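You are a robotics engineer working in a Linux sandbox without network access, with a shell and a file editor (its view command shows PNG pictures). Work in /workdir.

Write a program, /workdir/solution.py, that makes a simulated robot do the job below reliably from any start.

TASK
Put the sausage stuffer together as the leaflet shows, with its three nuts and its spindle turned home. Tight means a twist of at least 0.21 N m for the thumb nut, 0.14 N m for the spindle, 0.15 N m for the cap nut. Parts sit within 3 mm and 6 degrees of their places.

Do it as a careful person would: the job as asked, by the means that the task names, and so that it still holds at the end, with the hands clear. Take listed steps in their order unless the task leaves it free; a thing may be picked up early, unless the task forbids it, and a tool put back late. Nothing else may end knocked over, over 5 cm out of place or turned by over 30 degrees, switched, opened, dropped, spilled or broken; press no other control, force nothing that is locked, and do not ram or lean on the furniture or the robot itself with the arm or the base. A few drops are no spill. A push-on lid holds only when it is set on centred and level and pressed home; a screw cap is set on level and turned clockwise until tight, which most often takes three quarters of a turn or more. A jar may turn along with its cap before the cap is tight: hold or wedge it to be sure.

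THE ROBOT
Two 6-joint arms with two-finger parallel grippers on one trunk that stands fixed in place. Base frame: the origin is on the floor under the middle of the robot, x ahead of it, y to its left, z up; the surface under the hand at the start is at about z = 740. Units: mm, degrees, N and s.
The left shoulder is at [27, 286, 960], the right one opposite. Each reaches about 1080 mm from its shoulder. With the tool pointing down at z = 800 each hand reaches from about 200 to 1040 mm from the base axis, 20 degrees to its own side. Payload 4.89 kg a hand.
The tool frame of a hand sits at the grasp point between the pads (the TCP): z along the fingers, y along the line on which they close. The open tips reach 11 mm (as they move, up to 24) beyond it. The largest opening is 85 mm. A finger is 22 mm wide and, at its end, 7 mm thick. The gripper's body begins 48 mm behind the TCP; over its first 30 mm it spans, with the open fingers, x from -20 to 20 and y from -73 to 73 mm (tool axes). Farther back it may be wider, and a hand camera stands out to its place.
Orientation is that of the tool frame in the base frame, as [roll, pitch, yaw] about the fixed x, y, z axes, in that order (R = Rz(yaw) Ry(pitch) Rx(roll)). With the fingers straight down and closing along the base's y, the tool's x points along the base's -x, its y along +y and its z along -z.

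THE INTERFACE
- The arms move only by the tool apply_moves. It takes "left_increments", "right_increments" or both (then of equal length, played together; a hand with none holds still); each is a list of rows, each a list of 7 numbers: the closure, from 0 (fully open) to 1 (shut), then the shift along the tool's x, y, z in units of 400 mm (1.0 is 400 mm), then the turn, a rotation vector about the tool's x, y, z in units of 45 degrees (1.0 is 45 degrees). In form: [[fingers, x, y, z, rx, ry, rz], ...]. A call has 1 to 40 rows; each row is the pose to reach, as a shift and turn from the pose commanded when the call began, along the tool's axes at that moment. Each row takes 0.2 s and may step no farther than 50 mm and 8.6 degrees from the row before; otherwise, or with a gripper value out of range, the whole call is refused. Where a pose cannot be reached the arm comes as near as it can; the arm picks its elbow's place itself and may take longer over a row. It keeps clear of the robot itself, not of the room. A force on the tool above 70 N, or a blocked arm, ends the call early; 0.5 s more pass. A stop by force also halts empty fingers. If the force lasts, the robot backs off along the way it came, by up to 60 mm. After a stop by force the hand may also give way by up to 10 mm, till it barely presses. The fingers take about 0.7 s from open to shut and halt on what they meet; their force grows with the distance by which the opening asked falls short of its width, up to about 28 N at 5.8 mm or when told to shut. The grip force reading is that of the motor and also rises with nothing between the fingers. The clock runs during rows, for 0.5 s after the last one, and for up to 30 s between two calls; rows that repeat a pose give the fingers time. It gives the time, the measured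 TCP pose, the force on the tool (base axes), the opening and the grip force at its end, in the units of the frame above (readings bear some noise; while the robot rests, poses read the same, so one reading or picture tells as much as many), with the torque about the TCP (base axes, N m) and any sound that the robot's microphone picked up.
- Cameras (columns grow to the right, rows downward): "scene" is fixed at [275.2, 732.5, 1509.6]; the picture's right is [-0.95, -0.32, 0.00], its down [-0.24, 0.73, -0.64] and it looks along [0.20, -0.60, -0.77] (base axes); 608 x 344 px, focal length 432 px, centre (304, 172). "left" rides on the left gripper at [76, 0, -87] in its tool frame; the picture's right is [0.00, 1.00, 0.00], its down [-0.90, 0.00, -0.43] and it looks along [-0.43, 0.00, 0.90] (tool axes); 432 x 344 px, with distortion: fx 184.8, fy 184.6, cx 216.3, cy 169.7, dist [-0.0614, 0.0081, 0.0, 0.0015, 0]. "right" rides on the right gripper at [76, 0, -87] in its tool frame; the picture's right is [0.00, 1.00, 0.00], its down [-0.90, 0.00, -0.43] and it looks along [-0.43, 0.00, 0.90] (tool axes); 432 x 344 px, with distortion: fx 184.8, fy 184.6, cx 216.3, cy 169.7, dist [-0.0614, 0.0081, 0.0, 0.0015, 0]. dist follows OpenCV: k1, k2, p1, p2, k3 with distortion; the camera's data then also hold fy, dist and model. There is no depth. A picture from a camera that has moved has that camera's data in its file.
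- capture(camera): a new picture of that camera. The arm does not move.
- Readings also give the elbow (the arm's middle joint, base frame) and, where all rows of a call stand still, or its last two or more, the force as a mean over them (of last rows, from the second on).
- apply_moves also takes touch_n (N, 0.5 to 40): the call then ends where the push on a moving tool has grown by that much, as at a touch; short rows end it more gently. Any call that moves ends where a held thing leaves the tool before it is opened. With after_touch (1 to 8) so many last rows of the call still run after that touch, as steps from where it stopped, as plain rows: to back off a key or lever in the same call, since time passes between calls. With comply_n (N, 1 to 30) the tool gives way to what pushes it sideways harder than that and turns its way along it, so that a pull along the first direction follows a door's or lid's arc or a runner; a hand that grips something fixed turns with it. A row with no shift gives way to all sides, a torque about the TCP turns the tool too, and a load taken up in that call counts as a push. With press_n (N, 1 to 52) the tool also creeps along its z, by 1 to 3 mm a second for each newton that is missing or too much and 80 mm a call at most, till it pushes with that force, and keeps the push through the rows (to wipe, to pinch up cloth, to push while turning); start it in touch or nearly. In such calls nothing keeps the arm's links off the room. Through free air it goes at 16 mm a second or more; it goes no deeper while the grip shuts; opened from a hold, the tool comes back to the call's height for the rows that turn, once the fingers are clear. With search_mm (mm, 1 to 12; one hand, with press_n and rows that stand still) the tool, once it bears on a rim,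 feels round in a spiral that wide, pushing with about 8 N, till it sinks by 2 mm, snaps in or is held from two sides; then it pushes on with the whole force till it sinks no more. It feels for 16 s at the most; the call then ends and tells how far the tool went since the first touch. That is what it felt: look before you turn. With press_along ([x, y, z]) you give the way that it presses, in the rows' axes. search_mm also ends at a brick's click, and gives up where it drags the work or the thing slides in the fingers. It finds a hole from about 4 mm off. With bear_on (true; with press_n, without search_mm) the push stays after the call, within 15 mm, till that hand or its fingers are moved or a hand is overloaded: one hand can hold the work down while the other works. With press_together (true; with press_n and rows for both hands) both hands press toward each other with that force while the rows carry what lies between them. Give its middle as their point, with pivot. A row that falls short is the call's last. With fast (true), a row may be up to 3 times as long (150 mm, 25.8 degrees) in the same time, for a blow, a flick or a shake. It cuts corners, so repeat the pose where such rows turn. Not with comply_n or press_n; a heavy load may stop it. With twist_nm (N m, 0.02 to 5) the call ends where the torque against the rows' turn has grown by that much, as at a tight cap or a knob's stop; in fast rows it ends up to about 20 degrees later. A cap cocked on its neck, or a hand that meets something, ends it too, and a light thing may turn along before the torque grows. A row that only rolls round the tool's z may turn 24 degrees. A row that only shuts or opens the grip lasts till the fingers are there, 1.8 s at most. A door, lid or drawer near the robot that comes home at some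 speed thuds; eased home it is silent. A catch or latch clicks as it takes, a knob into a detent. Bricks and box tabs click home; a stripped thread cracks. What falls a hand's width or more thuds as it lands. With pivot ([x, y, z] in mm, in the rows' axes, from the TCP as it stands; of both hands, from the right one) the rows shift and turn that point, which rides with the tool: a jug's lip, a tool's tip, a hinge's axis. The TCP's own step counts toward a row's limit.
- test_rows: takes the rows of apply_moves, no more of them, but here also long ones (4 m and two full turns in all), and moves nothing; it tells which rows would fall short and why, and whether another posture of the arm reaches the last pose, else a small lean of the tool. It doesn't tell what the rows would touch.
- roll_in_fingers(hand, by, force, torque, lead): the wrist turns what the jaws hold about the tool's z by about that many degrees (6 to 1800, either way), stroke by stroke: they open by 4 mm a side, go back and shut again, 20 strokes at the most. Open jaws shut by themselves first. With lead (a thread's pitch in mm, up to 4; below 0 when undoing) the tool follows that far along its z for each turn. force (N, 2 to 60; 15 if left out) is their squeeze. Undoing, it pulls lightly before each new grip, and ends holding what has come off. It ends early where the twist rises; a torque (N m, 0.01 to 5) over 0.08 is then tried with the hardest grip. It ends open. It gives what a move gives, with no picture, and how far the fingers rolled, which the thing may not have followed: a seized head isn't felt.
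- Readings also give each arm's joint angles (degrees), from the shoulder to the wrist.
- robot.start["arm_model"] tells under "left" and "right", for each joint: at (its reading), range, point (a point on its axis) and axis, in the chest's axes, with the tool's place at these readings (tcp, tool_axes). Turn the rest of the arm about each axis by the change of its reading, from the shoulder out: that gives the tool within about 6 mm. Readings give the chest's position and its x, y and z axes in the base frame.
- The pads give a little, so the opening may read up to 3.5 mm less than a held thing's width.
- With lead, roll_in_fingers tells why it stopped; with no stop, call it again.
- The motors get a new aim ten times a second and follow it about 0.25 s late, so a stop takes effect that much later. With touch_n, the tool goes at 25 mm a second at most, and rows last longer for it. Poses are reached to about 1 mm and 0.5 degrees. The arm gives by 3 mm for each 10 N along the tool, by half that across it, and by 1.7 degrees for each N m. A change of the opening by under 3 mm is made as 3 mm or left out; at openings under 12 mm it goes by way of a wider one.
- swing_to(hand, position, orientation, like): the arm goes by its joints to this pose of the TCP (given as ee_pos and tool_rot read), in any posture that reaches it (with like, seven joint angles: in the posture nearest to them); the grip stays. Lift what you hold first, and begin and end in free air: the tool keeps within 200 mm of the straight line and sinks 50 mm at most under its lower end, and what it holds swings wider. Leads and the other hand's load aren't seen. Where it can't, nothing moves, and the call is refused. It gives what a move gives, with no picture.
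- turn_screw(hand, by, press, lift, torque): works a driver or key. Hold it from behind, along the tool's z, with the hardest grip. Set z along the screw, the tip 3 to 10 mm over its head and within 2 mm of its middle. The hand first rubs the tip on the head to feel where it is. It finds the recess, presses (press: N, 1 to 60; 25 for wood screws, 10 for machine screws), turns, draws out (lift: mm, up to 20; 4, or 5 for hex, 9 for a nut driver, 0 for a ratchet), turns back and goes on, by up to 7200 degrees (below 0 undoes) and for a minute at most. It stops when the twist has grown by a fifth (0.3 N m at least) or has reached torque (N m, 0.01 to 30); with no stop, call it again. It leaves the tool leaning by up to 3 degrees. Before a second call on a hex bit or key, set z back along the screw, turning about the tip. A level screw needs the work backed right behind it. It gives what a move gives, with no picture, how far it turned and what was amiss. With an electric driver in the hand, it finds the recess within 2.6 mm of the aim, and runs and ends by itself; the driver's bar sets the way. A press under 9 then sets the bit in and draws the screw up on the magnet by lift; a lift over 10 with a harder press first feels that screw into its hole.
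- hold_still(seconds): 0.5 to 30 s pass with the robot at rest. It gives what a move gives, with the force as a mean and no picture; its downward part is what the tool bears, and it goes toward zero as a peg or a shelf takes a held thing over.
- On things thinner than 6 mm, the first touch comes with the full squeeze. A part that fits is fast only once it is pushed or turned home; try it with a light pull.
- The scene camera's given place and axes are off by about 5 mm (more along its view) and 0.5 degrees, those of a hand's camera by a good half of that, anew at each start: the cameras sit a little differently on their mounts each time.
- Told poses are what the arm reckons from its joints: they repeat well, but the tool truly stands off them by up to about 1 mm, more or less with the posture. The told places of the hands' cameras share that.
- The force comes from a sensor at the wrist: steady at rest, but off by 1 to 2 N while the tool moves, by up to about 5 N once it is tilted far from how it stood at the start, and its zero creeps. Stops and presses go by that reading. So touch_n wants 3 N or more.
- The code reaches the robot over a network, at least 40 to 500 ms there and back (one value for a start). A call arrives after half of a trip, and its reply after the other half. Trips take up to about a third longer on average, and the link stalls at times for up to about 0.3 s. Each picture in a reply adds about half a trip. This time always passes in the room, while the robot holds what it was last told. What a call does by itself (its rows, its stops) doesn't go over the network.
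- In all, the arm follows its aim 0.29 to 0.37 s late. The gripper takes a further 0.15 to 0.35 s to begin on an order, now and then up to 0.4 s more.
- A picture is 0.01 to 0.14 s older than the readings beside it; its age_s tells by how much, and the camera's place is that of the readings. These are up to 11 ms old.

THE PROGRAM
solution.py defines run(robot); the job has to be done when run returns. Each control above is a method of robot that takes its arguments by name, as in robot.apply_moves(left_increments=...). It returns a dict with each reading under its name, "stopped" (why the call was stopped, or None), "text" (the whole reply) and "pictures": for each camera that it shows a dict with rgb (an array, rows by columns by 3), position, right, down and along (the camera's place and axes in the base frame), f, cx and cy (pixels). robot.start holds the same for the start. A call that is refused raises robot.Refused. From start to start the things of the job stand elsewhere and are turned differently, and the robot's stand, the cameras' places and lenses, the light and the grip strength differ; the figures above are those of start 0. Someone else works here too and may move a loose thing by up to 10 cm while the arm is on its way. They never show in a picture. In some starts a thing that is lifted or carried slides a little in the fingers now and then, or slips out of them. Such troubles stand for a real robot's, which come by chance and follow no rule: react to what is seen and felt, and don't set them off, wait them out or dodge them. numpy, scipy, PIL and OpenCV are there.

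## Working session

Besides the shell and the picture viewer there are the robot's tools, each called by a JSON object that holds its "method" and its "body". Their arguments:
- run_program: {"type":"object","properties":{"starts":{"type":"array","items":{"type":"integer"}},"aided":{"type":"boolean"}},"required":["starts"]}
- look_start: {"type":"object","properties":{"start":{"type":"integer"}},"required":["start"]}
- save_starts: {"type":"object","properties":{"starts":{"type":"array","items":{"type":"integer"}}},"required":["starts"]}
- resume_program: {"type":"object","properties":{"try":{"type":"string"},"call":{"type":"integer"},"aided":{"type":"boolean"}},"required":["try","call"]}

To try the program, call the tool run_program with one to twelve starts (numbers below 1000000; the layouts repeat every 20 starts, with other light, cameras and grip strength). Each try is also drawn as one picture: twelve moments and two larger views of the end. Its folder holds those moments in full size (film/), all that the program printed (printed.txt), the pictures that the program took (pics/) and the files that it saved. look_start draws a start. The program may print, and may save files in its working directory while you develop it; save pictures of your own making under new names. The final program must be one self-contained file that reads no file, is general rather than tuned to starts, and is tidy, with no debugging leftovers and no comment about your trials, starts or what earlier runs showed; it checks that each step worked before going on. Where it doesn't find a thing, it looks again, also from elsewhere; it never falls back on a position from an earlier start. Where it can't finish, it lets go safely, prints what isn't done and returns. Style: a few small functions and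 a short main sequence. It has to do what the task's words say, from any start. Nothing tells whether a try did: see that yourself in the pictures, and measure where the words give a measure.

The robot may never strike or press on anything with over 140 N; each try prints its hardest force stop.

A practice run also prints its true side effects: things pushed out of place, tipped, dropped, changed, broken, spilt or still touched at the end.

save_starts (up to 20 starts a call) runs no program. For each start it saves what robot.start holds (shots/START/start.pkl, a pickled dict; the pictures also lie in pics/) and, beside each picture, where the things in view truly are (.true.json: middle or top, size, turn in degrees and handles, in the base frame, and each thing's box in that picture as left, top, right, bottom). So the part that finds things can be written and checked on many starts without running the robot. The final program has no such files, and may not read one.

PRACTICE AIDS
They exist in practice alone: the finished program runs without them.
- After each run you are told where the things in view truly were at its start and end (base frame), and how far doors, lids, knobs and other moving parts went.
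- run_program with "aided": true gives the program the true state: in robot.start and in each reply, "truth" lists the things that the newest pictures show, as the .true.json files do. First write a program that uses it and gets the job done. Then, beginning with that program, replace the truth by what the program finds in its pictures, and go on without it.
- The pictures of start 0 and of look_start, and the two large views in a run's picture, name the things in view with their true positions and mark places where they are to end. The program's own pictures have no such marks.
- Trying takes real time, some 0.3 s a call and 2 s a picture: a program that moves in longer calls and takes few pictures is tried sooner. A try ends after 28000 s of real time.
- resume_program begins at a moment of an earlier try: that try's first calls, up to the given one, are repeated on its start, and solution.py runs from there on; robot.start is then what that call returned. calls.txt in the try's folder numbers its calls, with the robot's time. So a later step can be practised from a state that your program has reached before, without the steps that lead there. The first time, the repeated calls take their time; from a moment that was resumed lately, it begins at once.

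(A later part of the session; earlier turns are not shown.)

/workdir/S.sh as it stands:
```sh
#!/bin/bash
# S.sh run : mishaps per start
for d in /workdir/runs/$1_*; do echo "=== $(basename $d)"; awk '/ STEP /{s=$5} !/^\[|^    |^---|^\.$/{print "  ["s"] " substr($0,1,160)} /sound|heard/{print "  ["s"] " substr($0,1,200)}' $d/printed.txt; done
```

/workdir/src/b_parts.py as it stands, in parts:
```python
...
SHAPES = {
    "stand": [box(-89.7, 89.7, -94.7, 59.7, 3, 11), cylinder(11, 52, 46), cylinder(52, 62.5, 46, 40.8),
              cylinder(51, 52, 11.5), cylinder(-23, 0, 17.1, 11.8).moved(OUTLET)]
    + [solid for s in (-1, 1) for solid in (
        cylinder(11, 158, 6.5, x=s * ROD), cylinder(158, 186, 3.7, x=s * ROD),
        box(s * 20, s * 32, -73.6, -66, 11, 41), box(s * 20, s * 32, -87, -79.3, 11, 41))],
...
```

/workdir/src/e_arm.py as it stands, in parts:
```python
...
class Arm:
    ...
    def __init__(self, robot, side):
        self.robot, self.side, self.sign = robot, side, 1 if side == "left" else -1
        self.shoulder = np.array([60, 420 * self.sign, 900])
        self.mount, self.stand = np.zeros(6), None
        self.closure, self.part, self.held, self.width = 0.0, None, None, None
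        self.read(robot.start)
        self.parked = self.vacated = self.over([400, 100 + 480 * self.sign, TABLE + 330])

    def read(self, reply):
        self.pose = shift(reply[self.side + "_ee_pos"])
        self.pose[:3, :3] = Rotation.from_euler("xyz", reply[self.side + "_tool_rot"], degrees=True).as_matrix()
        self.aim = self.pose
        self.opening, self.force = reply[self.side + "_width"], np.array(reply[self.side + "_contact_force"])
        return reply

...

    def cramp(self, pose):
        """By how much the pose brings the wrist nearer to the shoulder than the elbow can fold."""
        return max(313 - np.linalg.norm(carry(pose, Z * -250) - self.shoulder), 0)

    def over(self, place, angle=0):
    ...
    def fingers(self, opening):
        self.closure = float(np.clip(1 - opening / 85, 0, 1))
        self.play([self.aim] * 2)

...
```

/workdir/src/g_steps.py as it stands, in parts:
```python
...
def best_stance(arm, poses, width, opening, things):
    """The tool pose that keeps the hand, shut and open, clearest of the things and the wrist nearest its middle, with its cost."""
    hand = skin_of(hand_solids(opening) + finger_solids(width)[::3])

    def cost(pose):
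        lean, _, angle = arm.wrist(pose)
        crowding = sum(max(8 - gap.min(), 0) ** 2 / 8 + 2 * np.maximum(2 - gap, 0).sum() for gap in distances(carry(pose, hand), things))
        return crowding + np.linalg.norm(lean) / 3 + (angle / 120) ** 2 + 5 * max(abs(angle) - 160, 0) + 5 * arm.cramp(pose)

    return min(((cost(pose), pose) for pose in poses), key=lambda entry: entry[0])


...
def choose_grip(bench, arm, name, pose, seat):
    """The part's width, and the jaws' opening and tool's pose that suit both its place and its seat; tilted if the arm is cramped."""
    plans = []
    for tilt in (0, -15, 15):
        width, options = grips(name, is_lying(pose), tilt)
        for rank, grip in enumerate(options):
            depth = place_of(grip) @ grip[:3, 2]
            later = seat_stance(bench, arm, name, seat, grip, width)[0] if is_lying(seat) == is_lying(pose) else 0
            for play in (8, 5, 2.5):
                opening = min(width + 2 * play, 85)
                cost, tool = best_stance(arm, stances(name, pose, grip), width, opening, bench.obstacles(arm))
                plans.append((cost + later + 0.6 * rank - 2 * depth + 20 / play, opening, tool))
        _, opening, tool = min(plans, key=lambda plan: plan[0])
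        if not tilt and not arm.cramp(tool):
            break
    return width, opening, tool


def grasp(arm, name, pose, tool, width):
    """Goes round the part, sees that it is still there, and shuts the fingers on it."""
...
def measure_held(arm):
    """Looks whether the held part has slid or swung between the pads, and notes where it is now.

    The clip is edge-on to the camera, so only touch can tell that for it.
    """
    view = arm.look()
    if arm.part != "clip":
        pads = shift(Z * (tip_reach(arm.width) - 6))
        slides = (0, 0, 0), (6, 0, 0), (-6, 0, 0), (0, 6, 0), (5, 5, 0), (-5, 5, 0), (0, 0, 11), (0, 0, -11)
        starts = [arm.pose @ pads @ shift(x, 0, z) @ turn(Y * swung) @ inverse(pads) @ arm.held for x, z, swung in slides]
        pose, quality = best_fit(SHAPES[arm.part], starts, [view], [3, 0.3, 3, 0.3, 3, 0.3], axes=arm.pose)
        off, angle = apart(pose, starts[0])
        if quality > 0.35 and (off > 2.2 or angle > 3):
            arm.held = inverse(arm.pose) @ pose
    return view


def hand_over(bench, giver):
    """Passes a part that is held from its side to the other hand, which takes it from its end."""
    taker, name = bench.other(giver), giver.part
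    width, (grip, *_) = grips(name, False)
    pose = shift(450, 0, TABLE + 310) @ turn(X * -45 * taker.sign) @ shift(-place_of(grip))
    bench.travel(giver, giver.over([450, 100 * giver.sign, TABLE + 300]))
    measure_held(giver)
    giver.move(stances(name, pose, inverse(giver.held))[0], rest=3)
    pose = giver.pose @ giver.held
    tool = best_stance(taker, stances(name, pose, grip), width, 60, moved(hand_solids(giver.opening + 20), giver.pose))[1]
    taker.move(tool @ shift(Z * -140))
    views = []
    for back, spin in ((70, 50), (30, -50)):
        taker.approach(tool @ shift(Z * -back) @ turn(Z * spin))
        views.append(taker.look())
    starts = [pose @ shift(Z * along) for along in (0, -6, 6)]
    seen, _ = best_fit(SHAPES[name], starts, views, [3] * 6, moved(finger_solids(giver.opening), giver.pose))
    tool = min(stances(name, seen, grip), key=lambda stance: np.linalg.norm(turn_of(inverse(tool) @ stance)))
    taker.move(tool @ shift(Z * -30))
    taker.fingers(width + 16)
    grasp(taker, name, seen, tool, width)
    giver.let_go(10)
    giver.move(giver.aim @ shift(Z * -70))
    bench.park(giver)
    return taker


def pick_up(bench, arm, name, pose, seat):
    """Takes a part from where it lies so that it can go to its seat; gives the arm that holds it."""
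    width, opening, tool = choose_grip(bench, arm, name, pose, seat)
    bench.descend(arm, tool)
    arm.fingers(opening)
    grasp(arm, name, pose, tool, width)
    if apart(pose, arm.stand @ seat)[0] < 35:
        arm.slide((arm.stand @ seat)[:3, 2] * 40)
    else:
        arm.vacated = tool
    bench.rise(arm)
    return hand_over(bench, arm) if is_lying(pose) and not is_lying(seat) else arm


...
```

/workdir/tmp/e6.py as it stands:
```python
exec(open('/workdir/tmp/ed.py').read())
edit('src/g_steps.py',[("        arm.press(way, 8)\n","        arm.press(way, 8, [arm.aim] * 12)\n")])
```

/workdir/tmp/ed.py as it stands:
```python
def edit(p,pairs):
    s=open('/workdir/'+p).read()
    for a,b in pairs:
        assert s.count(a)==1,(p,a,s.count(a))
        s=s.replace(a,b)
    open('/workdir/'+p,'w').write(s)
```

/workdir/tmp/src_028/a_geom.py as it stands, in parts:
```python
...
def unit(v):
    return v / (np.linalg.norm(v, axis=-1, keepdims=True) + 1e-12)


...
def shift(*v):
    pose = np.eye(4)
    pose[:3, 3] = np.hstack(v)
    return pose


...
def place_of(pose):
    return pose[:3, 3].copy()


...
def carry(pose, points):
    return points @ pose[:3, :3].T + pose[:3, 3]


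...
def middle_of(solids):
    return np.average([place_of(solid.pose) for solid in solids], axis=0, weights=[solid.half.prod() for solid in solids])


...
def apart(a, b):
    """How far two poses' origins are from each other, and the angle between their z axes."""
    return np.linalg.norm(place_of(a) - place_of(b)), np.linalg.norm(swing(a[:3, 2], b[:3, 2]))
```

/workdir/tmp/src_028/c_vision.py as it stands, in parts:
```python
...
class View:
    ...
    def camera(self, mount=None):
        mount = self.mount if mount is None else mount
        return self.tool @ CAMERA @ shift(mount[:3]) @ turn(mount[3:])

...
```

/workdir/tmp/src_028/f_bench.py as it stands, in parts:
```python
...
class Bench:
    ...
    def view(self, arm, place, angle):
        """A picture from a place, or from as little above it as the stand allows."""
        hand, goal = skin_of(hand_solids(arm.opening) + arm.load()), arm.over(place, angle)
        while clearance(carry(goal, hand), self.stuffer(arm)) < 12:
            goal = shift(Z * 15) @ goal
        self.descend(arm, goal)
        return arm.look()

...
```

```bash
cd /workdir; cat > tmp/e1.py <<'EOF'
exec(open('/workdir/tmp/ed.py').read())
edit('src/e_arm.py',[
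('''    def cramp(self, pose):
        """By how much the pose brings the wrist nearer to the shoulder than the elbow can fold."""
        return max(313 - np.linalg.norm(carry(pose, Z * -250) - self.shoulder), 0)
''','''    def room(self, pose):
        """How much nearer to the shoulder the elbow could still fold the wrist than the pose asks."""
        return np.linalg.norm(carry(pose, Z * -250) - self.shoulder) - 309
'''),
('''        self.mount, self.stand = np.zeros(6), None
''','''        self.mount, self.stand, self.failed = np.zeros(6), None, []
'''),
])
edit('src/g_steps.py',[
('''        return crowding + np.linalg.norm(lean) / 3 + (angle / 120) ** 2 + 5 * max(abs(angle) - 160, 0) + 5 * arm.cramp(pose)
''','''        strain = np.linalg.norm(lean) / 3 + (angle / 120) ** 2 + 5 * max(abs(angle) - 160, 0) + 5 * max(-arm.room(pose), 0)
        return crowding + strain + 12 * sum(apart(pose, failed)[0] < 5 and abs(pose[:3, 1] @ failed[:3, 1]) > 0.9 for failed in arm.failed)
'''),
('''    """The tool pose that keeps the hand, shut and open, clearest of the things and the wrist nearest its middle, with its cost."""''',
 '''    """The pose that keeps the hand clearest of the things, is easiest on the arm and hasn't failed before, with its cost."""'''),
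('''        if not tilt and not arm.cramp(tool):''','''        if not tilt and arm.room(tool) > 5:'''),
('''        off, angle = apart(pose, starts[0])
        if quality > 0.35 and (off > 2.2 or angle > 3):
''','''        now, before = (carry(each, middle_of(SHAPES[arm.part])) for each in (pose, starts[0]))
        across = np.linalg.norm(np.cross(now - before, unit(now - place_of(view.camera()))))
        if quality > 0.35 and (across > 1.7 or apart(pose, starts[0])[1] > 3):
'''),
('''    The clip is edge-on to the camera, so only touch can tell that for it.
''','''    One picture tells little of a shift along the line of sight, and nothing of the clip, which it shows edge-on.
'''),
('''    starts = [pose @ shift(Z * along) for along in (0, -6, 6)]
''','''    starts = [shift(giver.pose[:3, :3] @ slid) @ pose for slid in (Z * 0, X * 6, X * -6, Z * 5, Z * -5)]
'''),
('''    arm.fingers(opening)
    grasp(arm, name, pose, tool, width)
''','''    arm.fingers(opening)
    arm.failed.append(tool)
    grasp(arm, name, pose, tool, width)
    arm.failed.clear()
'''),
])
EOF
python3 tmp/e1.py; cat > dev/t1.py <<'EOF'
_grips=grips
def grips(name,from_side,tilt=0):
    forced=sys._getframe(1).f_code.co_name=='choose_grip' and name in('ring','spindle','barrel') and np.linalg.norm(_B[0].arms[0].stand[:2,3]-[465,105])>6
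    return _grips(name,from_side,(tilt or 15) if forced else tilt)
EOF
./build.sh harness log t1; grep -n "fit grasp\|  held\|hand_over" runs/032_start84/printed.txt | cut -c1-170 | head -50
```

```text
8:[53 147s]   fit grasp tube q0.75 d [-0.3  0.  -0.5] [0.1 0.  0. ] err[ 0.5 -0.  -0.9] tilt3 1
10:[57 154s]   held tube q0.56 [-0.9  0.1  0.4] [ 0.  -1.  -0.1] err[ 0.5 -0.4 -1.9] tilt2 (was [ 0.8 -1.1 -0.3])
12:[62 168s]   held tube q0.69 [-0.9  0.1  0.3] [ 0.  -1.1 -0.1] err[-0.1 -0.3 -1.8] tilt2 (was [ 0.2 -1.  -0.3])
22:[84 215s]   fit grasp clip q0.85 d [ 0.2 -0.1 -0.1] [ 0.3 -0.1 -1. ] err[ 0.1  0.  -0.1] tilt0 1
38:[118 315s]   fit grasp ring q0.81 d [ 0.2 -0.1 -0.9] [-0. -0. -0.] err[-0.1  0.3 -0.4] tilt0 1
40:[122 324s]   held ring q0.82 [-0.6  0.5  1.7] [ 0.1 -0.4  0. ] err[ 0.9 -0.1 -2. ] tilt9 (was [ 0.  -0.5 -0.4])
42:[127 335s]   held ring q0.84 [-0.8  0.5  2.1] [ 0.2 -1.3  0. ] err[ 1.  -0.2 -1.9] tilt9 (was [-0.1 -0.7  0.1])
43:[132 342s]   held ring q0.85 [ 0.5  0.2 -0.4] [0.1 1.7 0. ] err[ 0.5  0.4 -2. ] tilt9 (was [ 0.9  0.1 -2.4])
52:[154 386s]   fit grasp barrel q0.59 d [ 0.5  0.5 -0.7] [ 0.5  0.3 -0. ] err[-0.1  0.6 -0.2] tilt0 1
54:[158 393s]   held barrel q0.77 [-0.5  0.1  0.8] [-0.1 -0.2 -0. ] err[ 0.3  0.  -0.9] tilt0 (was [ 0.   0.1 -0.1])
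56:[161 403s]   held barrel q0.82 [-0.2  0.1  0.6] [-0.1 -0.1 -0. ] err[ 0.1  0.3 -0.5] tilt0 (was [-0.   0.3  0.1])
66:[183 456s]   fit grasp piston q0.74 d [-0.6 -0.3  0.9] [0.1 0.3 0.6] err[-0.9 -0.8  0.9] tilt0 1
68:[187 464s]   held piston q0.69 [ 0.5 -0.  -0.1] [-0.1 -1.8 -0. ] err[-1.2 -0.9  0.5] tilt0 (was [-0.5 -0.2  0.3])
70:[192 474s]   held piston q0.67 [ 0.1 -0.2  0.3] [-0.  -2.1 -0. ] err[-0.9 -1.2 -0.4] tilt0 (was [-0.4 -0.4 -0.1])
81:[215 526s]   fit grasp cover q0.63 d [-0.4 -0.8  0.2] [-0.1 -0.3 -0.7] err[-0.1 -1.   0.2] tilt0 1
83:[219 534s]   held cover q0.51 [1.1 0.  0.7] [-0.  -0.3 -0. ] err[-0.5 -1.1  0. ] tilt0 (was [ 0.4 -0.3  0.4])
85:[224 543s]   held cover q0.46 [-0.7 -0.1  1.8] [-0.   0.1 -0. ] err[ 0.1  0.1 -2.1] tilt0 (was [-0.   0.  -0.2])
98:[247 609s]   fit grasp yoke q0.79 d [-0.2 -0.9  0.2] [-0.1  0.1 -0.5] err[-1.  -1.   0.2] tilt0 1
100:[251 616s]   held yoke q0.71 [ 0.2 -0.3  1.6] [-0.1  0.   0.1] err[-0.1 -0.5 -2. ] tilt0 (was [ 0.4 -0.1 -0.5])
102:[256 623s]   held yoke q0.69 [-0.  -0.2  1.2] [-0.  -0.3  0.1] err[-0.1  0.  -1.1] tilt0 (was [0.1 0.3 0.1])
113:[285 689s]   fit grasp thumb nut q0.62 d [-0.8 -0.2  0.2] [-0.   0.1  0.2] err[-1.1 -0.9  0.7] tilt0 1
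115:[290 699s]   held thumb nut q0.59 [ 2.1 -0.2 -0.6] [-0.   0.2 -0. ] err[-0.7 -1.9  0.8] tilt1 (was [ 0.4 -0.5 -0.3])
117:[295 706s]   held thumb nut q0.63 [ 0.9 -0.2  0.9] [-0.   2.1 -0. ] err[-0.5 -1.  -0.5] tilt0 (was [-0.  -0.3  0.1])
131:[331 933s]   fit grasp thumb nut q0.59 d [ 0.1 -0.3  0. ] [ 0. -0. -0.] err[-0.1 -0.1  0.5] tilt0 1
133:[336 942s]   held thumb nut q0.67 [-2.1  0.2  2.9] [ 0.  -3.8  0. ] err[ 1.   0.8 -2.8] tilt1 (was [0.5 0.1 0.6])
135:[341 949s]   held thumb nut q0.67 [ 3.7 -0.3 -2.2] [ 0. 10. -0.] err[-0.5 -0.9  0.1] tilt3 (was [ 0.4  0.4 -3.1])
136:[346 956s]   held thumb nut q0.60 [-0.5 -0.1  0.2] [ 0. -1.  0.] err[-0.5 -0.8 -0.7] tilt6 (was [-0.7 -0.9 -0.4])
149:[370 1162s]   fit grasp spindle q0.51 d [-1.2 -2.6  0.2] [-2.9 -0.  -0.7] err[ 1.3 -0.2  1. ] tilt83 1
151:[374 1170s]   held spindle q0.54 [-1.1  0.2  4.8] [-0.   0.9  0. ] err[ 0.1 -0.1 -3.7] tilt102 (was [-0.5 -0.7  0.3])
152:[387 1198s]   best hand_over spindle q0.72 [ 1.1 -2.8  0.9] [-0.9  0.5  0. ] err[ 0.5 -0.4 -0.2] tilt44 (was [ 0.3  2.8 -2.2])
153:[394 1209s]   fit grasp spindle q0.68 d [ 0.5  0.3 -0.1] [-0.4 -0.4  0. ] err[ 0.6 -0.3 -0.1] tilt44 1
155:[401 1224s]   held spindle q0.78 [-1.5  0.5 -0.5] [-0.4 -1.4 -0. ] err[ 0.6 -0.  -0.7] tilt1 (was [ 0.3 -0.1 -1.2])
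157:[406 1234s]   held spindle q0.80 [-0.9  0.3 -0.2] [-0.3 -0.9 -0. ] err[ 0.3  0.1 -0.4] tilt1 (was [ 0.1  0.  -0.7])
170:[433 1450s]   fit grasp hand grip q0.49 d [ 0.4 -1.1  0.2] [ 0.  -0.  -0.1] err[-0.6 -0.8  0.2] tilt0 1
172:[437 1459s]   held hand grip q0.47 [ 0.1 -0.2  0.4] [-0.   0.2 -0. ] err[ 0.2 -0.8 -0.3] tilt1 (was [ 0.2 -0.5  0.1])
174:[442 1467s]   held hand grip q0.46 [-0.1 -0.2  0.6] [-0.   0.3 -0. ] err[-0.  -0.8 -0.4] tilt1 (was [-0.1 -0.6  0.2])
184:[462 1515s]   fit grasp cap nut q0.81 d [0.1 0.3 0.2] [-0.  0.  0.] err[-0.1  0.2  0.7] tilt0 1
186:[467 1524s]   held cap nut q0.76 [ 1.8 -0.3 -0.1] [ 0.  -0.4  0. ] err[-1.2 -1.2 -0.7] tilt1 (was [-0.1  0.2 -1.2])
188:[472 1532s]   held cap nut q0.74 [ 2.1 -0.3 -0.3] [ 0. -2.  0.] err[-0.6 -1.3  0. ] tilt1 (was [ 0.8  0.4 -0.8])
```

{"method": "run_program", "body": {"starts": [95,81,87], "aided": true}}

```text
start 95: the program ran to its end; ended at 1611 s after 450 calls; force stops 0; side effects: none; picture: runs/033_start95/film.png
truly, at the start (base frame, mm): stuffer stand middle [458.0, 89.0, 833.0], turned -21.0 degrees; sealing ring middle [338.0, 434.0, 754.0], turned -93.0 degrees; filled barrel middle [447.0, 432.0, 786.0], turned -20.0 degrees; piston middle [320.0, -134.0, 763.0], turned -89.0 degrees; barrel cover middle [520.0, -133.0, 755.0], turned 1.0 degrees; yoke middle [463.0, -293.0, 752.0], turned 1.0 degrees; hand grip middle [413.0, -128.0, 752.0], turned -89.0 degrees; stuffing tube middle [487.0, 295.0, 757.0], turned 18.0 degrees; locking clip middle [331.0, 309.0, 773.0], turned -93.0 degrees; thumb nut middle [318.0, -212.0, 750.0], turned 6.0 degrees; thumb nut middle [303.0, -311.0, 750.0], turned -34.0 degrees; spindle middle [433.0, -231.0, 756.0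], turned 38.0 degrees; cap nut middle [522.0, -222.0, 752.0], turned -89.0 degrees; sausage stuffer leaflet middle [710.0, 192.0, 873.0], turned -88.0 degrees; spindle tray middle [417.0, -202.0, 753.0], turned -89.0 degrees; salt shaker middle [700.0, -670.0, 898.0], turned -90.0 degrees
truly, at the end (base frame, mm): stuffer stand middle [458.0, 89.0, 833.0], turned -21.0 degrees; filled barrel middle [465.0, 106.0, 839.0], turned -64.0 degrees; barrel cover middle [465.0, 106.0, 887.0], turned 22.0 degrees; yoke middle [465.0, 105.0, 906.0], turned -21.0 degrees; hand grip middle [465.0, 105.0, 971.0], turned -73.0 degrees; stuffing tube middle [431.0, 16.0, 771.0], turned -21.0 degrees; locking clip middle [437.0, 33.0, 783.0], turned 159.0 degrees; thumb nut middle [403.0, 129.0, 921.0], turned 17.0 degrees; thumb nut middle [526.0, 82.0, 921.0], turned -83.0 degrees; spindle middle [465.0, 105.0, 940.0], turned -67.0 degrees; spindle tray middle [417.0, -202.0, 753.0], turned -89.0 degrees; barrel tray middle [419.0, 370.0, 752.0], turned -93.0 degrees
-----------------------------------------------------------------------------------------------------------------------------------------------------------------------------------------------------------------------------------------------------------------------------------------------------------------------------------------------------------------------------------------------------------------------------------------------------------------------------------------------------------------------------------------------------------------------------------------------------------------------------------------------------------------------------------------------------------------------------------------------------------------------------------------------------------------------------------------------------------------------------------------------------------------------------------------------------------------------------------------------------------------------------------------------------------------------------------------------------------------------------------------------------------------------------------------------------------------------------------------------------------------------------------------------------------------------------------------------------------------------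----------------------------------------------------------------------------------------------------------------------------------------------------------------------------------------------------------------------------------------------------------------------------------------------------------------------------------------------------------------------------------------------------------------------------------------------------------------------------------------------------------------------------------------------------------------------------------------------------------------------------------------------------------------------------------------------------------------------------------------------------------------------------------------------------------------------------------------------------------------------------------------------------------------------------------------------------------------------------------------------------------------------------------------------------------------------------------------------------------------------------------------------------------------------------------------------------------------------------

start 81: the program ran to its end; ended at 1752 s after 484 calls; force stops 0; side effects: none; picture: runs/033_start81/film.png
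truly, at the start (base frame, mm): stuffer stand middle [502.0, 184.0, 833.0], turned -73.0 degrees; sealing ring middle [435.0, 538.0, 754.0], turned -87.0 degrees; filled barrel middle [561.0, 515.0, 786.0], turned -106.0 degrees; piston middle [435.0, -15.0, 763.0], turned -90.0 degrees; barrel cover middle [625.0, -17.0, 755.0], turned -90.0 degrees; yoke middle [600.0, -252.0, 748.0], turned 174.0 degrees; hand grip middle [528.0, -11.0, 752.0], turned -90.0 degrees; stuffing tube middle [580.0, 422.0, 764.0], turned -87.0 degrees; locking clip middle [442.0, 413.0, 773.0], turned -87.0 degrees; thumb nut middle [447.0, -96.0, 750.0], turned -17.0 degrees; thumb nut middle [459.0, -184.0, 750.0], turned 24.0 degrees; spindle middle [662.0, -95.0, 759.0], turned -177.0 degrees; cap nut middle [605.0, -116.0, 752.0], turned 162.0 degrees; sausage stuffer leaflet middle [814.0, 174.0, 873.0], turned -93.0 degrees; salt shaker middle [800.0, -570.0, 898.0], turned -90.0 degrees; barrel tray middle [523.0, 483.0, 752.0], turned -87.0 degrees
truly, at the end (base frame, mm): stuffer stand middle [502.0, 184.0, 833.0], turned -73.0 degrees; filled barrel middle [520.0, 189.0, 839.0], turned -167.0 degrees; barrel cover middle [520.0, 190.0, 887.0], turned -67.0 degrees; yoke middle [519.0, 189.0, 906.0], turned -73.0 degrees; hand grip middle [519.0, 188.0, 971.0], turned -80.0 degrees; stuffing tube middle [428.0, 161.0, 771.0], turned -74.0 degrees; locking clip middle [446.0, 168.0, 783.0], turned 107.0 degrees; thumb nut middle [499.0, 252.0, 921.0], turned -4.0 degrees; thumb nut middle [539.0, 126.0, 921.0], turned 10.0 degrees; spindle middle [519.0, 189.0, 940.0], turned -64.0 degrees; cap nut middle [519.0, 189.0, 988.0], turned 172.0 degrees; barrel tray middle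 [523.0, 483.0, 752.0], turned -87.0 degrees
---------------------------------------------------------------------------------------------------------------------------------------------------------------------------------------------------------------------------------------------------------------------------------------------------------------------------------------------------------------------------------------------------------------------------------------------------------------------------------------------------------------------------------------------------------------------------------------------------------------------------------------------------------------------------------------------------------------------------------------------------------------------------------------------------------------------------------------------------------------------------------------------------------------------------------------------------------------------------------------------------------------------------------------------------------------------------------------------------------------------------------------------------------------------------------------------------------------------------------------------------------------------------------------------------------------------------------------------------------------------------------------------------------------------------------------------------------------------------------------------------------------------------------------------------------------------------------------------------------------------------------------------------------------------------------------------------------------------------------------------------------------------------------------------------------------------------------------------------------------------------------------------------------------------------------------------------------------------------------------------------------------------------------------------------------------------------------------------------------------------------------------------------------------------------------------------------------------------------------------------------------------------------------------------------------------------------------------------------------------------------------------------------------------------------------------------------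------------------------------------------------------------------------------------------------------------------------------------------------

start 87: the program ran to its end; ended at 1618 s after 462 calls; force stops 0; side effects: none; picture: runs/033_start87/film.png
truly, at the start (base frame, mm): stuffer stand middle [523.0, 38.0, 833.0], turned 37.0 degrees; sealing ring middle [436.0, 398.0, 754.0], turned -88.0 degrees; filled barrel middle [562.0, 370.0, 786.0], turned 21.0 degrees; piston middle [425.0, -171.0, 763.0], turned -91.0 degrees; barrel cover middle [615.0, -178.0, 755.0], turned -91.0 degrees; yoke middle [587.0, -346.0, 752.0], turned -171.0 degrees; hand grip middle [518.0, -170.0, 752.0], turned -91.0 degrees; stuffing tube middle [579.0, 280.0, 764.0], turned -87.0 degrees; locking clip middle [441.0, 273.0, 773.0], turned -88.0 degrees; thumb nut middle [413.0, -266.0, 750.0], turned -91.0 degrees; thumb nut middle [388.0, -360.0, 750.0], turned -139.0 degrees; spindle middle [506.0, -277.0, 756.0], turned -105.0 degrees; cap nut middle [563.0, -259.0, 752.0], turned -11.0 degrees; spindle tray middle [518.0, -244.0, 753.0], turned -91.0 degrees; sausage stuffer leaflet middle [821.0, 81.0, 873.0], turned -93.0 degrees
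truly, at the end (base frame, mm): stuffer stand middle [523.0, 38.0, 833.0], turned 37.0 degrees; filled barrel middle [513.0, 51.0, 839.0], turned 2.0 degrees; barrel cover middle [513.0, 52.0, 887.0], turned -67.0 degrees; yoke middle [513.0, 51.0, 906.0], turned -143.0 degrees; hand grip middle [512.0, 52.0, 971.0], turned -65.0 degrees; stuffing tube middle [570.0, -26.0, 771.0], turned 35.0 degrees; locking clip middle [559.0, -10.0, 783.0], turned 37.0 degrees; thumb nut middle [566.0, 91.0, 921.0], turned -65.0 degrees; thumb nut middle [460.0, 12.0, 921.0], turned -25.0 degrees; spindle middle [513.0, 51.0, 940.0], turned -96.0 degrees; cap nut middle [513.0, 51.0, 988.0], turned 14.0 degrees; spindle tray middle [518.0, -244.0, 753.0], turned -91.0 degrees; barrel tray middle [523.0, 341.0, 752.0], turned -88.0 degrees
----------------------------------------------------------------------------------------------------------------------------------------------------------------------------------------------------------------------------------------------------------------------------------------------------------------------------------------------------------------------------------------------------------------------------------------------------------------------------------------------------------------------------------------------------------------------------------------------------------------------------------------------------------------------------------------------------------------------------------------------------------------------------------------------------------------------------------------------------------------------------------------------------------------------------------------------------------------------------------------------------------------------------------------------------------------------------------------------------------------------------------------------------------------------------------------------------------------------------------------------------------------------------------------------------------------------------------------------------------------------------------------------------------------------------------------------------------------------------------------------------------------------------------------------------------------------------------------------------------------------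-----------------------------------------------------------------------------------------------------------------------------------------------------------------------------------------------------------------------------------------------------------------------------------------------------------------------------------------------------------------------------------------------------------------------------------------------------------------------------------------------------------------------------------------------------------------------------------------------------------------------------------------------------------------------------------------------------------------------------------------------------------------------------------------------------------------------------------------------------------------------------------------------------------------------------------------------------------------------------
```

```bash
cd /workdir; ./S.sh 033; grep -h "  grip " runs/033_start95/printed.txt | cut -c1-150; for s in 81 87; do grep -n "STEP 2" -A22 runs/033_start$s/printed.txt | grep -v "^[0-9]*-\.$\|------" | cut -c1-200; done; grep -h "rolled" runs/033_start81/printed.txt | cut -c130-500 | tail -3
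```

```text
=== 033_start81
  [cap] The sausage stuffer is put together.
=== 033_start87
  [cap] The sausage stuffer is put together.
=== 033_start95
  [cap] The sausage stuffer is put together.
[45 118s]   grip tube [ 5.  0. 84.] open 34 angle -67 lean 6 gaps [3.2 4.6 8.6]
[76 192s]   grip clip [-0.  0. 42.] open 21 angle 83 lean 0 gaps [28.3 30.  42.2]
[106 256s]   grip ring [-34.8   3.7  -4.5] open 27 angle -44 lean 0 gaps [4.1 4.9 8.1]
[137 340s]   grip barrel [ 0.  0. 55.] open 85 angle 2 lean 0 gaps [30.  52.4 57.2]
[171 416s]   grip piston [-0.  0. 20.] open 38 angle 2 lean 0 gaps [21.4 25.4 30. ]
[199 475s]   grip cover [-0.  0. 12.] open 55.7 angle 0 lean 0 gaps [14.8 18.8 28.6]
[226 533s]   grip yoke [ 0. -0.  3.] open 46 angle 2 lean 0 gaps [ 5.   9.  11.3]
[258 599s]   grip thumb nut [-0. -0.  7.] open 45.8 angle 70 lean 15 gaps [ 6.1  9.  10.1]
[294 830s]   grip thumb nut [-0.  0.  3.] open 45.8 angle 3 lean 0 gaps [ 5.  9. 30.]
[330 1050s]   grip spindle [ 4.  0. 16.] open 29 angle -152 lean 8 gaps [ 2.9  6.9 10.1]
[392 1337s]   grip hand grip [-0. -0.  2.] open 85 angle 1 lean 0 gaps [5.8 8.1 9.8]
[419 1401s]   grip cap nut [-0.  0.  4.] open 42.6 angle -2 lean 0 gaps [ 5.7  9.7 30. ]
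43:[123 338s] STEP 2 ring
44-[132 360s]   recognise ring 0.73 [434. 538. 752.] [0. 0. 1.] err[ 0.4 -0.4  1. ] tilt0 | 0.63 [434. 538. 752.] [0. 0. 1.] err[ 0.4 -0.4  0.9] tilt0
45-[132 360s]   fit settle ring q0.90 d [-0. -0.  0.] [0. 0. 0.] err[ 0.4 -0.4  0.5] tilt0 2
46-[132 360s]   grip ring [35.   0.   0.8] open 27 angle -32 lean 15 gaps [6.5 7.2 8.1]
47-[139 383s]   fit grasp ring q0.80 d [ 0.3  0.1 -0.6] [ 0. -0. -0.] err[ 0.7 -0.3 -0.1] tilt0 1
48-[140 385s]   width ring 10.4
49-[143 391s]   held ring q0.67 [-11.3  -0.1   4.3] [ 0. -5.  0.] err[-0.1  0.1 -3.9] tilt17 (was [-8.3 -5.4  2.8])
50-[143 391s]   fit stand_in_place stand q0.58 d [-0.2  0.2  0. ] [0. 0. 0.] err[-0.2  0.1  0. ] tilt0 1
51-[151 413s]   held ring q0.62 [ 0.7  0.  -2.1] [-0.  -0.4 -0. ] err[-0.2  0.2 -2.8] tilt13 (was [-0.6  0.3 -5. ])
52-    #153 apply left {'touch_n': 3.5} p=[489.1, 190.1, 831.4] f=[0.7, 1.0, 0.9] t=[-0.15, 0.16, 0.07] w=9.2 :: stopped in row 1 (left hand): touch
53-    #155 apply left {'touch_n': 3.5} p=[492.5, 189.3, 832.2] f=[1.2, 0.5, 1.0] t=[-0.11, 0.14, 0.04] w=23.2 :: stopped in row 1 (left hand): touch
54-[157 422s]   fit find_at_seat ring q0.77 d [-0.2 -0.5 -1.8] [-0.2 -0.9  0. ] err[ 0.6 -0.5 -1.3] tilt0 1
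55-[157 422s] DONE ring err[ 0.8 -0.   0.5] tilt0
56-[157 422s] STEP 3 barrel
57-[166 442s]   recognise barrel 0.11 [561. 515. 745.] [0. 0. 1.] err[ 0.1 -0.3  1.3] tilt0 | 0.00 [569. 481. 744.] [0. 0. 1.] err[  8.4 -34.    0.3] tilt0
58-[166 442s]   fit settle barrel q0.52 d [ 0.1 -0.1  0. ] [ 0.  0. -0.] err[ 0.2 -0.4  0.5] tilt0 2
59-[166 442s]   grip barrel [-0. -0. 55.] open 85 angle -2 lean 15 gaps [30.  53.1 54.2]
60-[173 459s]   fit grasp barrel q0.56 d [ 0.1  0.2 -0.2] [ 0.1 -0.2 -0.5] err[ 0.3 -0.1  0.3] tilt0 1
61-[174 462s]   width barrel 79.5
62-[177 468s]   held barrel q0.67 [0.2 0.1 0.2] [-0.  0. -0.] err[-0.2 -0.5 -0.4] tilt1 (was [-0.2 -0.7 -0.2])
63-[177 468s]   fit stand_in_place stand q0.61 d [-0.2  0.2  0. ] [ 0.   0.  -0.1] err[-0.1  0.1  0. ] tilt0 1
64-[182 480s]   held barrel q0.59 [-0.1  0.2  0.2] [ 0.2 -0.9  0. ] err[-0.2  0.8 -0.1] tilt0 (was [0.1 0.2 0.1])
65-    #183 apply left {'touch_n': 5} p=[521.9, 186.7, 864.8] f=[1.3, 0.4, -1.9] t=[-0.15, 0.08, 0.04] w=79.5 :: stopped in row 1 (left hand): touch
31:[95 238s] STEP 2 ring
32-[104 259s]   recognise ring 0.62 [435. 398. 752.] [0. 0. 1.] err[-0.5 -0.2  0.8] tilt0 | 0.54 [435. 398. 752.] [0. 0. 1.] err[-0.6 -0.2  0.8] tilt0
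33-[104 259s]   fit settle ring q0.88 d [ 0. -0.  0.] [ 0.  0. -0.] err[-0.5 -0.2  0.5] tilt0 2
34-[104 259s]   grip ring [35.  -0.   0.8] open 27 angle -12 lean 15 gaps [6.5 7.2 8.8]
35-[111 283s]   fit grasp ring q0.81 d [ 0.4  0.4 -0.2] [-0.   0.2  0.5] err[-0.1  0.2  0.3] tilt0 1
36-[112 285s]   width ring 10.7
37-[115 291s]   held ring q0.67 [-11.5  -0.2   6.5] [ 0.  -5.5  0. ] err[ 1.1 -0.2 -5.2] tilt19 (was [-8.4 -0.7  3.6])
38-[115 291s]   fit stand_in_place stand q0.68 d [-0.  -0.2  0. ] [0. 0. 0.] err[-0.3 -0.6  0. ] tilt0 1
39-[120 303s]   held ring q0.64 [-0.1 -0.1 -0.5] [ 0.  -0.6  0. ] err[ 0.7 -0.1 -4.8] tilt17 (was [ 0.5 -0.2 -5.3])
40-    #122 apply left {'touch_n': 3.5} p=[522.0, 24.1, 832.6] f=[-0.5, -1.0, -1.6] t=[-0.04, 0.07, 0.02] w=9.2 :: stopped in row 1 (left hand): touch
41-    #124 apply left {'touch_n': 3.5} p=[521.3, 26.7, 832.8] f=[-0.3, -0.5, -1.4] t=[-0.01, 0.0, -0.04] w=23.3 :: stopped in row 1 (left hand): touch
42-[126 311s]   fit find_at_seat ring q0.77 d [ 1.2  0.1 -2.2] [-0.8 -0.3  0. ] err[ 0.5  0.8 -1.7] tilt0 1
43-[126 311s] DONE ring err[-0.7  0.6  0.5] tilt0
44-[126 311s] STEP 3 barrel
45-[135 332s]   recognise barrel 0.15 [562. 370. 745.] [0. 0. 1.] err[-0.3  0.1  1.3] tilt0 | 0.00 [597. 371. 745.] [0. 0. 1.] err[34.9  0.9  1.3] tilt0
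46-[135 332s]   fit settle barrel q0.58 d [ 0.  -0.1  0. ] [ 0.  0. -0.] err[-0.3  0.   0.5] tilt0 2
47-[135 332s]   grip barrel [ 0.  0. 55.] open 85 angle 2 lean 15 gaps [30.  47.9 53.5]
48-[140 345s]   fit grasp barrel q0.69 d [ 0.1  0.2 -0. ] [-0.2 -0.2 -0.3] err[0.  0.3 0.5] tilt0 1
49-[141 347s]   width barrel 79.5
50-[144 353s]   held barrel q0.73 [-0.3  0.2  0.4] [-0.1  0.6 -0. ] err[-0.  -0.4 -0.7] tilt1 (was [-0.6 -0.6 -0.2])
51-[144 353s]   fit stand_in_place stand q0.62 d [ 0.7 -3.   0. ] [ 0.   0.  -1.2] err[ 0.1 -3.7  0. ] tilt0 1
52-[160 385s]   fit measure_stand stand q0.56 d [1.7 0.7 0. ] [0.  0.  0.1] err[ 0.2 -0.8  0. ] tilt0 3
53-[166 402s]   held barrel q0.67 [ 2.7 -0.2  3.9] [-0.4  3.8 -0.1] err[ 1.1 -1.1  0.8] tilt3 (was [ 2.  -0.6  4. ])
, 0.11, -0.02] w=41.7 :: fingers rolled: 968.0 | strokes: 8 | stopped: the twist at the wrist rose to the torque asked for
0.13, 0.0, 0.01] w=39.2 :: fingers rolled: 1050.0 | strokes: 7
0.19, 0.07, -0.01] w=39.2 :: fingers rolled: 993.0 | strokes: 8 | stopped: the twist at the wrist rose to the torque asked for
```

```bash
cd /workdir; awk 'length>120{print FILENAME":"FNR": "length": "$0}' src/*.py; python3 -m pyflakes --version 2>&1 | head -1
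```

```text
src/a_geom.py:144: 122:                 lines.append(np.column_stack([r * c, r * s, zero + end * height, -s, c, zero, wall != face])[wall | face])
src/a_geom.py:148: 123:             lines.append(self._line(out * (radius - self.taper) - Z * height, out * (radius + self.taper) + Z * height, 1))
src/a_geom.py:165: 122:     return np.average([place_of(solid.pose) for solid in solids], axis=0, weights=[solid.half.prod() for solid in solids])
src/a_geom.py:175: 133:     return [solid.distance(points) for solid in solids if solid.distance((low + high) / 2) < np.linalg.norm(high - low) / 2 + within]
src/b_parts.py:8: 123:     solid for s in (-1, 1) for solid in (box(s * 156, s * 160, -140, 140, 0, 14), box(-160, 160, s * 136, s * 140, 0, 14))]
src/b_parts.py:15: 130:     "tube": [cylinder(0, 25.7, 10), cylinder(25.7, 29, 15.8), cylinder(29, 104.3, 8.85, taper=-0.7), cylinder(106.4, 106.5, 5.8)],
src/b_parts.py:21: 138:     "yoke": [box(-81.7, 81.7, -14.8, 14.8, 0, 15.7), cylinder(15.6, 15.7, 7.4)] + [cylinder(15.6, 15.7, 4.4, x=s * ROD) for s in (-1, 1)],
src/b_parts.py:26: 127:     "blue tray": TRAY_SOLIDS + [box(-92, -78, -95, -35, 4, 18), box(-108, -104, 10, 110, 4, 12), box(-66, -62, 10, 110, 4, 12),
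src/b_parts.py:42: 123:     "red": (5, 7, 0.8, 0.25, 0.6, 0.6), "orange": (18.5, 5, 0.73, 0.13, 0.75, 0.4), "yellow": (44, 8, 0.78, 0.2, 0.7, 0.5),
src/b_parts.py:43: 130:     "white": (35, 999, 0.15, 0.14, 0.9, 0.35), "black": (30, 999, 0.17, 0.15, 0.25, 0.2), "steel": (35, 60, 0.15, 0.15, 0.5, 0.4),
src/b_parts.py:44: 123:     "meat": (11, 7, 0.5, 0.15, 0.4, 0.2), "blue": (225, 30, 0.45, 0.3, 0.5, 0.5), "green": (110, 35, 0.4, 0.28, 0.45, 0.5),
src/b_parts.py:84: 126:     "yoke": (30, [(x, 0, z) for x in (0, -22, 22, -40, 40) for z in (3, 7, 11)]), "thumb nut": (29.8, [(0, 0, 3), (0, 0, 7)]),
src/b_parts.py:85: 122:     "spindle": (27.7, [(0, 0, 59)]), "hand grip": (75, [(0, 0, 2), (0, 0, 5)]), "cap nut": (26.6, [(0, 0, 4), (0, 0, 8)]),
src/b_parts.py:124: 121:     """The grip as it is at the seat. A finger on the ring stops at the cup's rim, so its far side is dipped in first."""
src/c_vision.py:103: 123:         return np.hstack([((view.pixels(carry(posed(x), points), view.mount + x[6:] - change[6:]) - found) * normal).sum(1)
src/d_spot.py:67: 142:         scores = np.array([match(maps, cv2.warpAffine(shadow, cv2.getRotationMatrix2D((half, half), -yaw, 1), shadow.shape)) for yaw in yaws])
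src/e_arm.py:86: 122:         return self.play(poses or [self.aim] * 3, press_n=force, press_along=(way @ self.aim[:3, :3]).tolist(), **options)
src/f_bench.py:29: 125:         return [self.stuffer(self.arms[0])[0], *(SHAPES[name][0].moved(pose) for name, pose in self.loose if "tray" in name)]
src/f_bench.py:84: 143:         arm.stand, quality = fit(self.built, arm.stand, views, LEVEL, reaches=(7, 5, 4, 3, 2, 1.5, 1.5), mount_spread=[4, 4, 6, 0.5, 0.5, 0.5])
src/f_bench.py:117: 127:         """A factor that is 0 far from the trays and on the leaflet behind them, and falls when a closer look found nothing."""
src/f_bench.py:131: 125:         """Sets the pose down on what is under it, which tells the height better than pictures do, and fits the rest anew."""
src/f_bench.py:134: 139:         levels = [floor.pose[2, 3] + floor.half[2] for floor in self.floors() if floor.distance(np.append(foot[:2], floor.pose[2, 3])) < 0]
src/g_steps.py:4: 125:     """The pose that keeps the hand clearest of the things, is easiest on the arm and hasn't failed before, with its cost."""
src/g_steps.py:9: 137:         crowding = sum(max(8 - gap.min(), 0) ** 2 / 8 + 2 * np.maximum(2 - gap, 0).sum() for gap in distances(carry(pose, hand), things))
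src/g_steps.py:10: 123:         strain = np.linalg.norm(lean) / 3 + (angle / 120) ** 2 + 5 * max(abs(angle) - 160, 0) + 5 * max(-arm.room(pose), 0)
src/g_steps.py:11: 139:         return crowding + strain + 12 * sum(apart(pose, failed)[0] < 5 and abs(pose[:3, 1] @ failed[:3, 1]) > 0.9 for failed in arm.failed)
src/g_steps.py:17: 128:     return best_stance(arm, stances(name, arm.stand @ seat, dipped(name, grip)), width, min(width + 14, 85), bench.stuffer(arm))
src/g_steps.py:21: 134:     """The part's width, and the jaws' opening and tool's pose that suit both its place and its seat; tilted if the arm is cramped."""
src/g_steps.py:61: 122:         starts = [arm.pose @ pads @ shift(x, 0, z) @ turn(Y * swung) @ inverse(pads) @ arm.held for x, z, swung in slides]
src/g_steps.py:79: 122:     tool = best_stance(taker, stances(name, pose, grip), width, 60, moved(hand_solids(giver.opening + 20), giver.pose))[1]
src/g_steps.py:168: 121:     """Dips the ring into the cup, pushes it to the far wall, drops it, and sweeps in what may have stayed on the rim."""
src/g_steps.py:225: 126:         return quality > 0.3 if just_put else quality > 0.42 and max(tint(name, pose, view, stuffer) for view in views) > 0.09
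python3.13: No module named pyflakes
```

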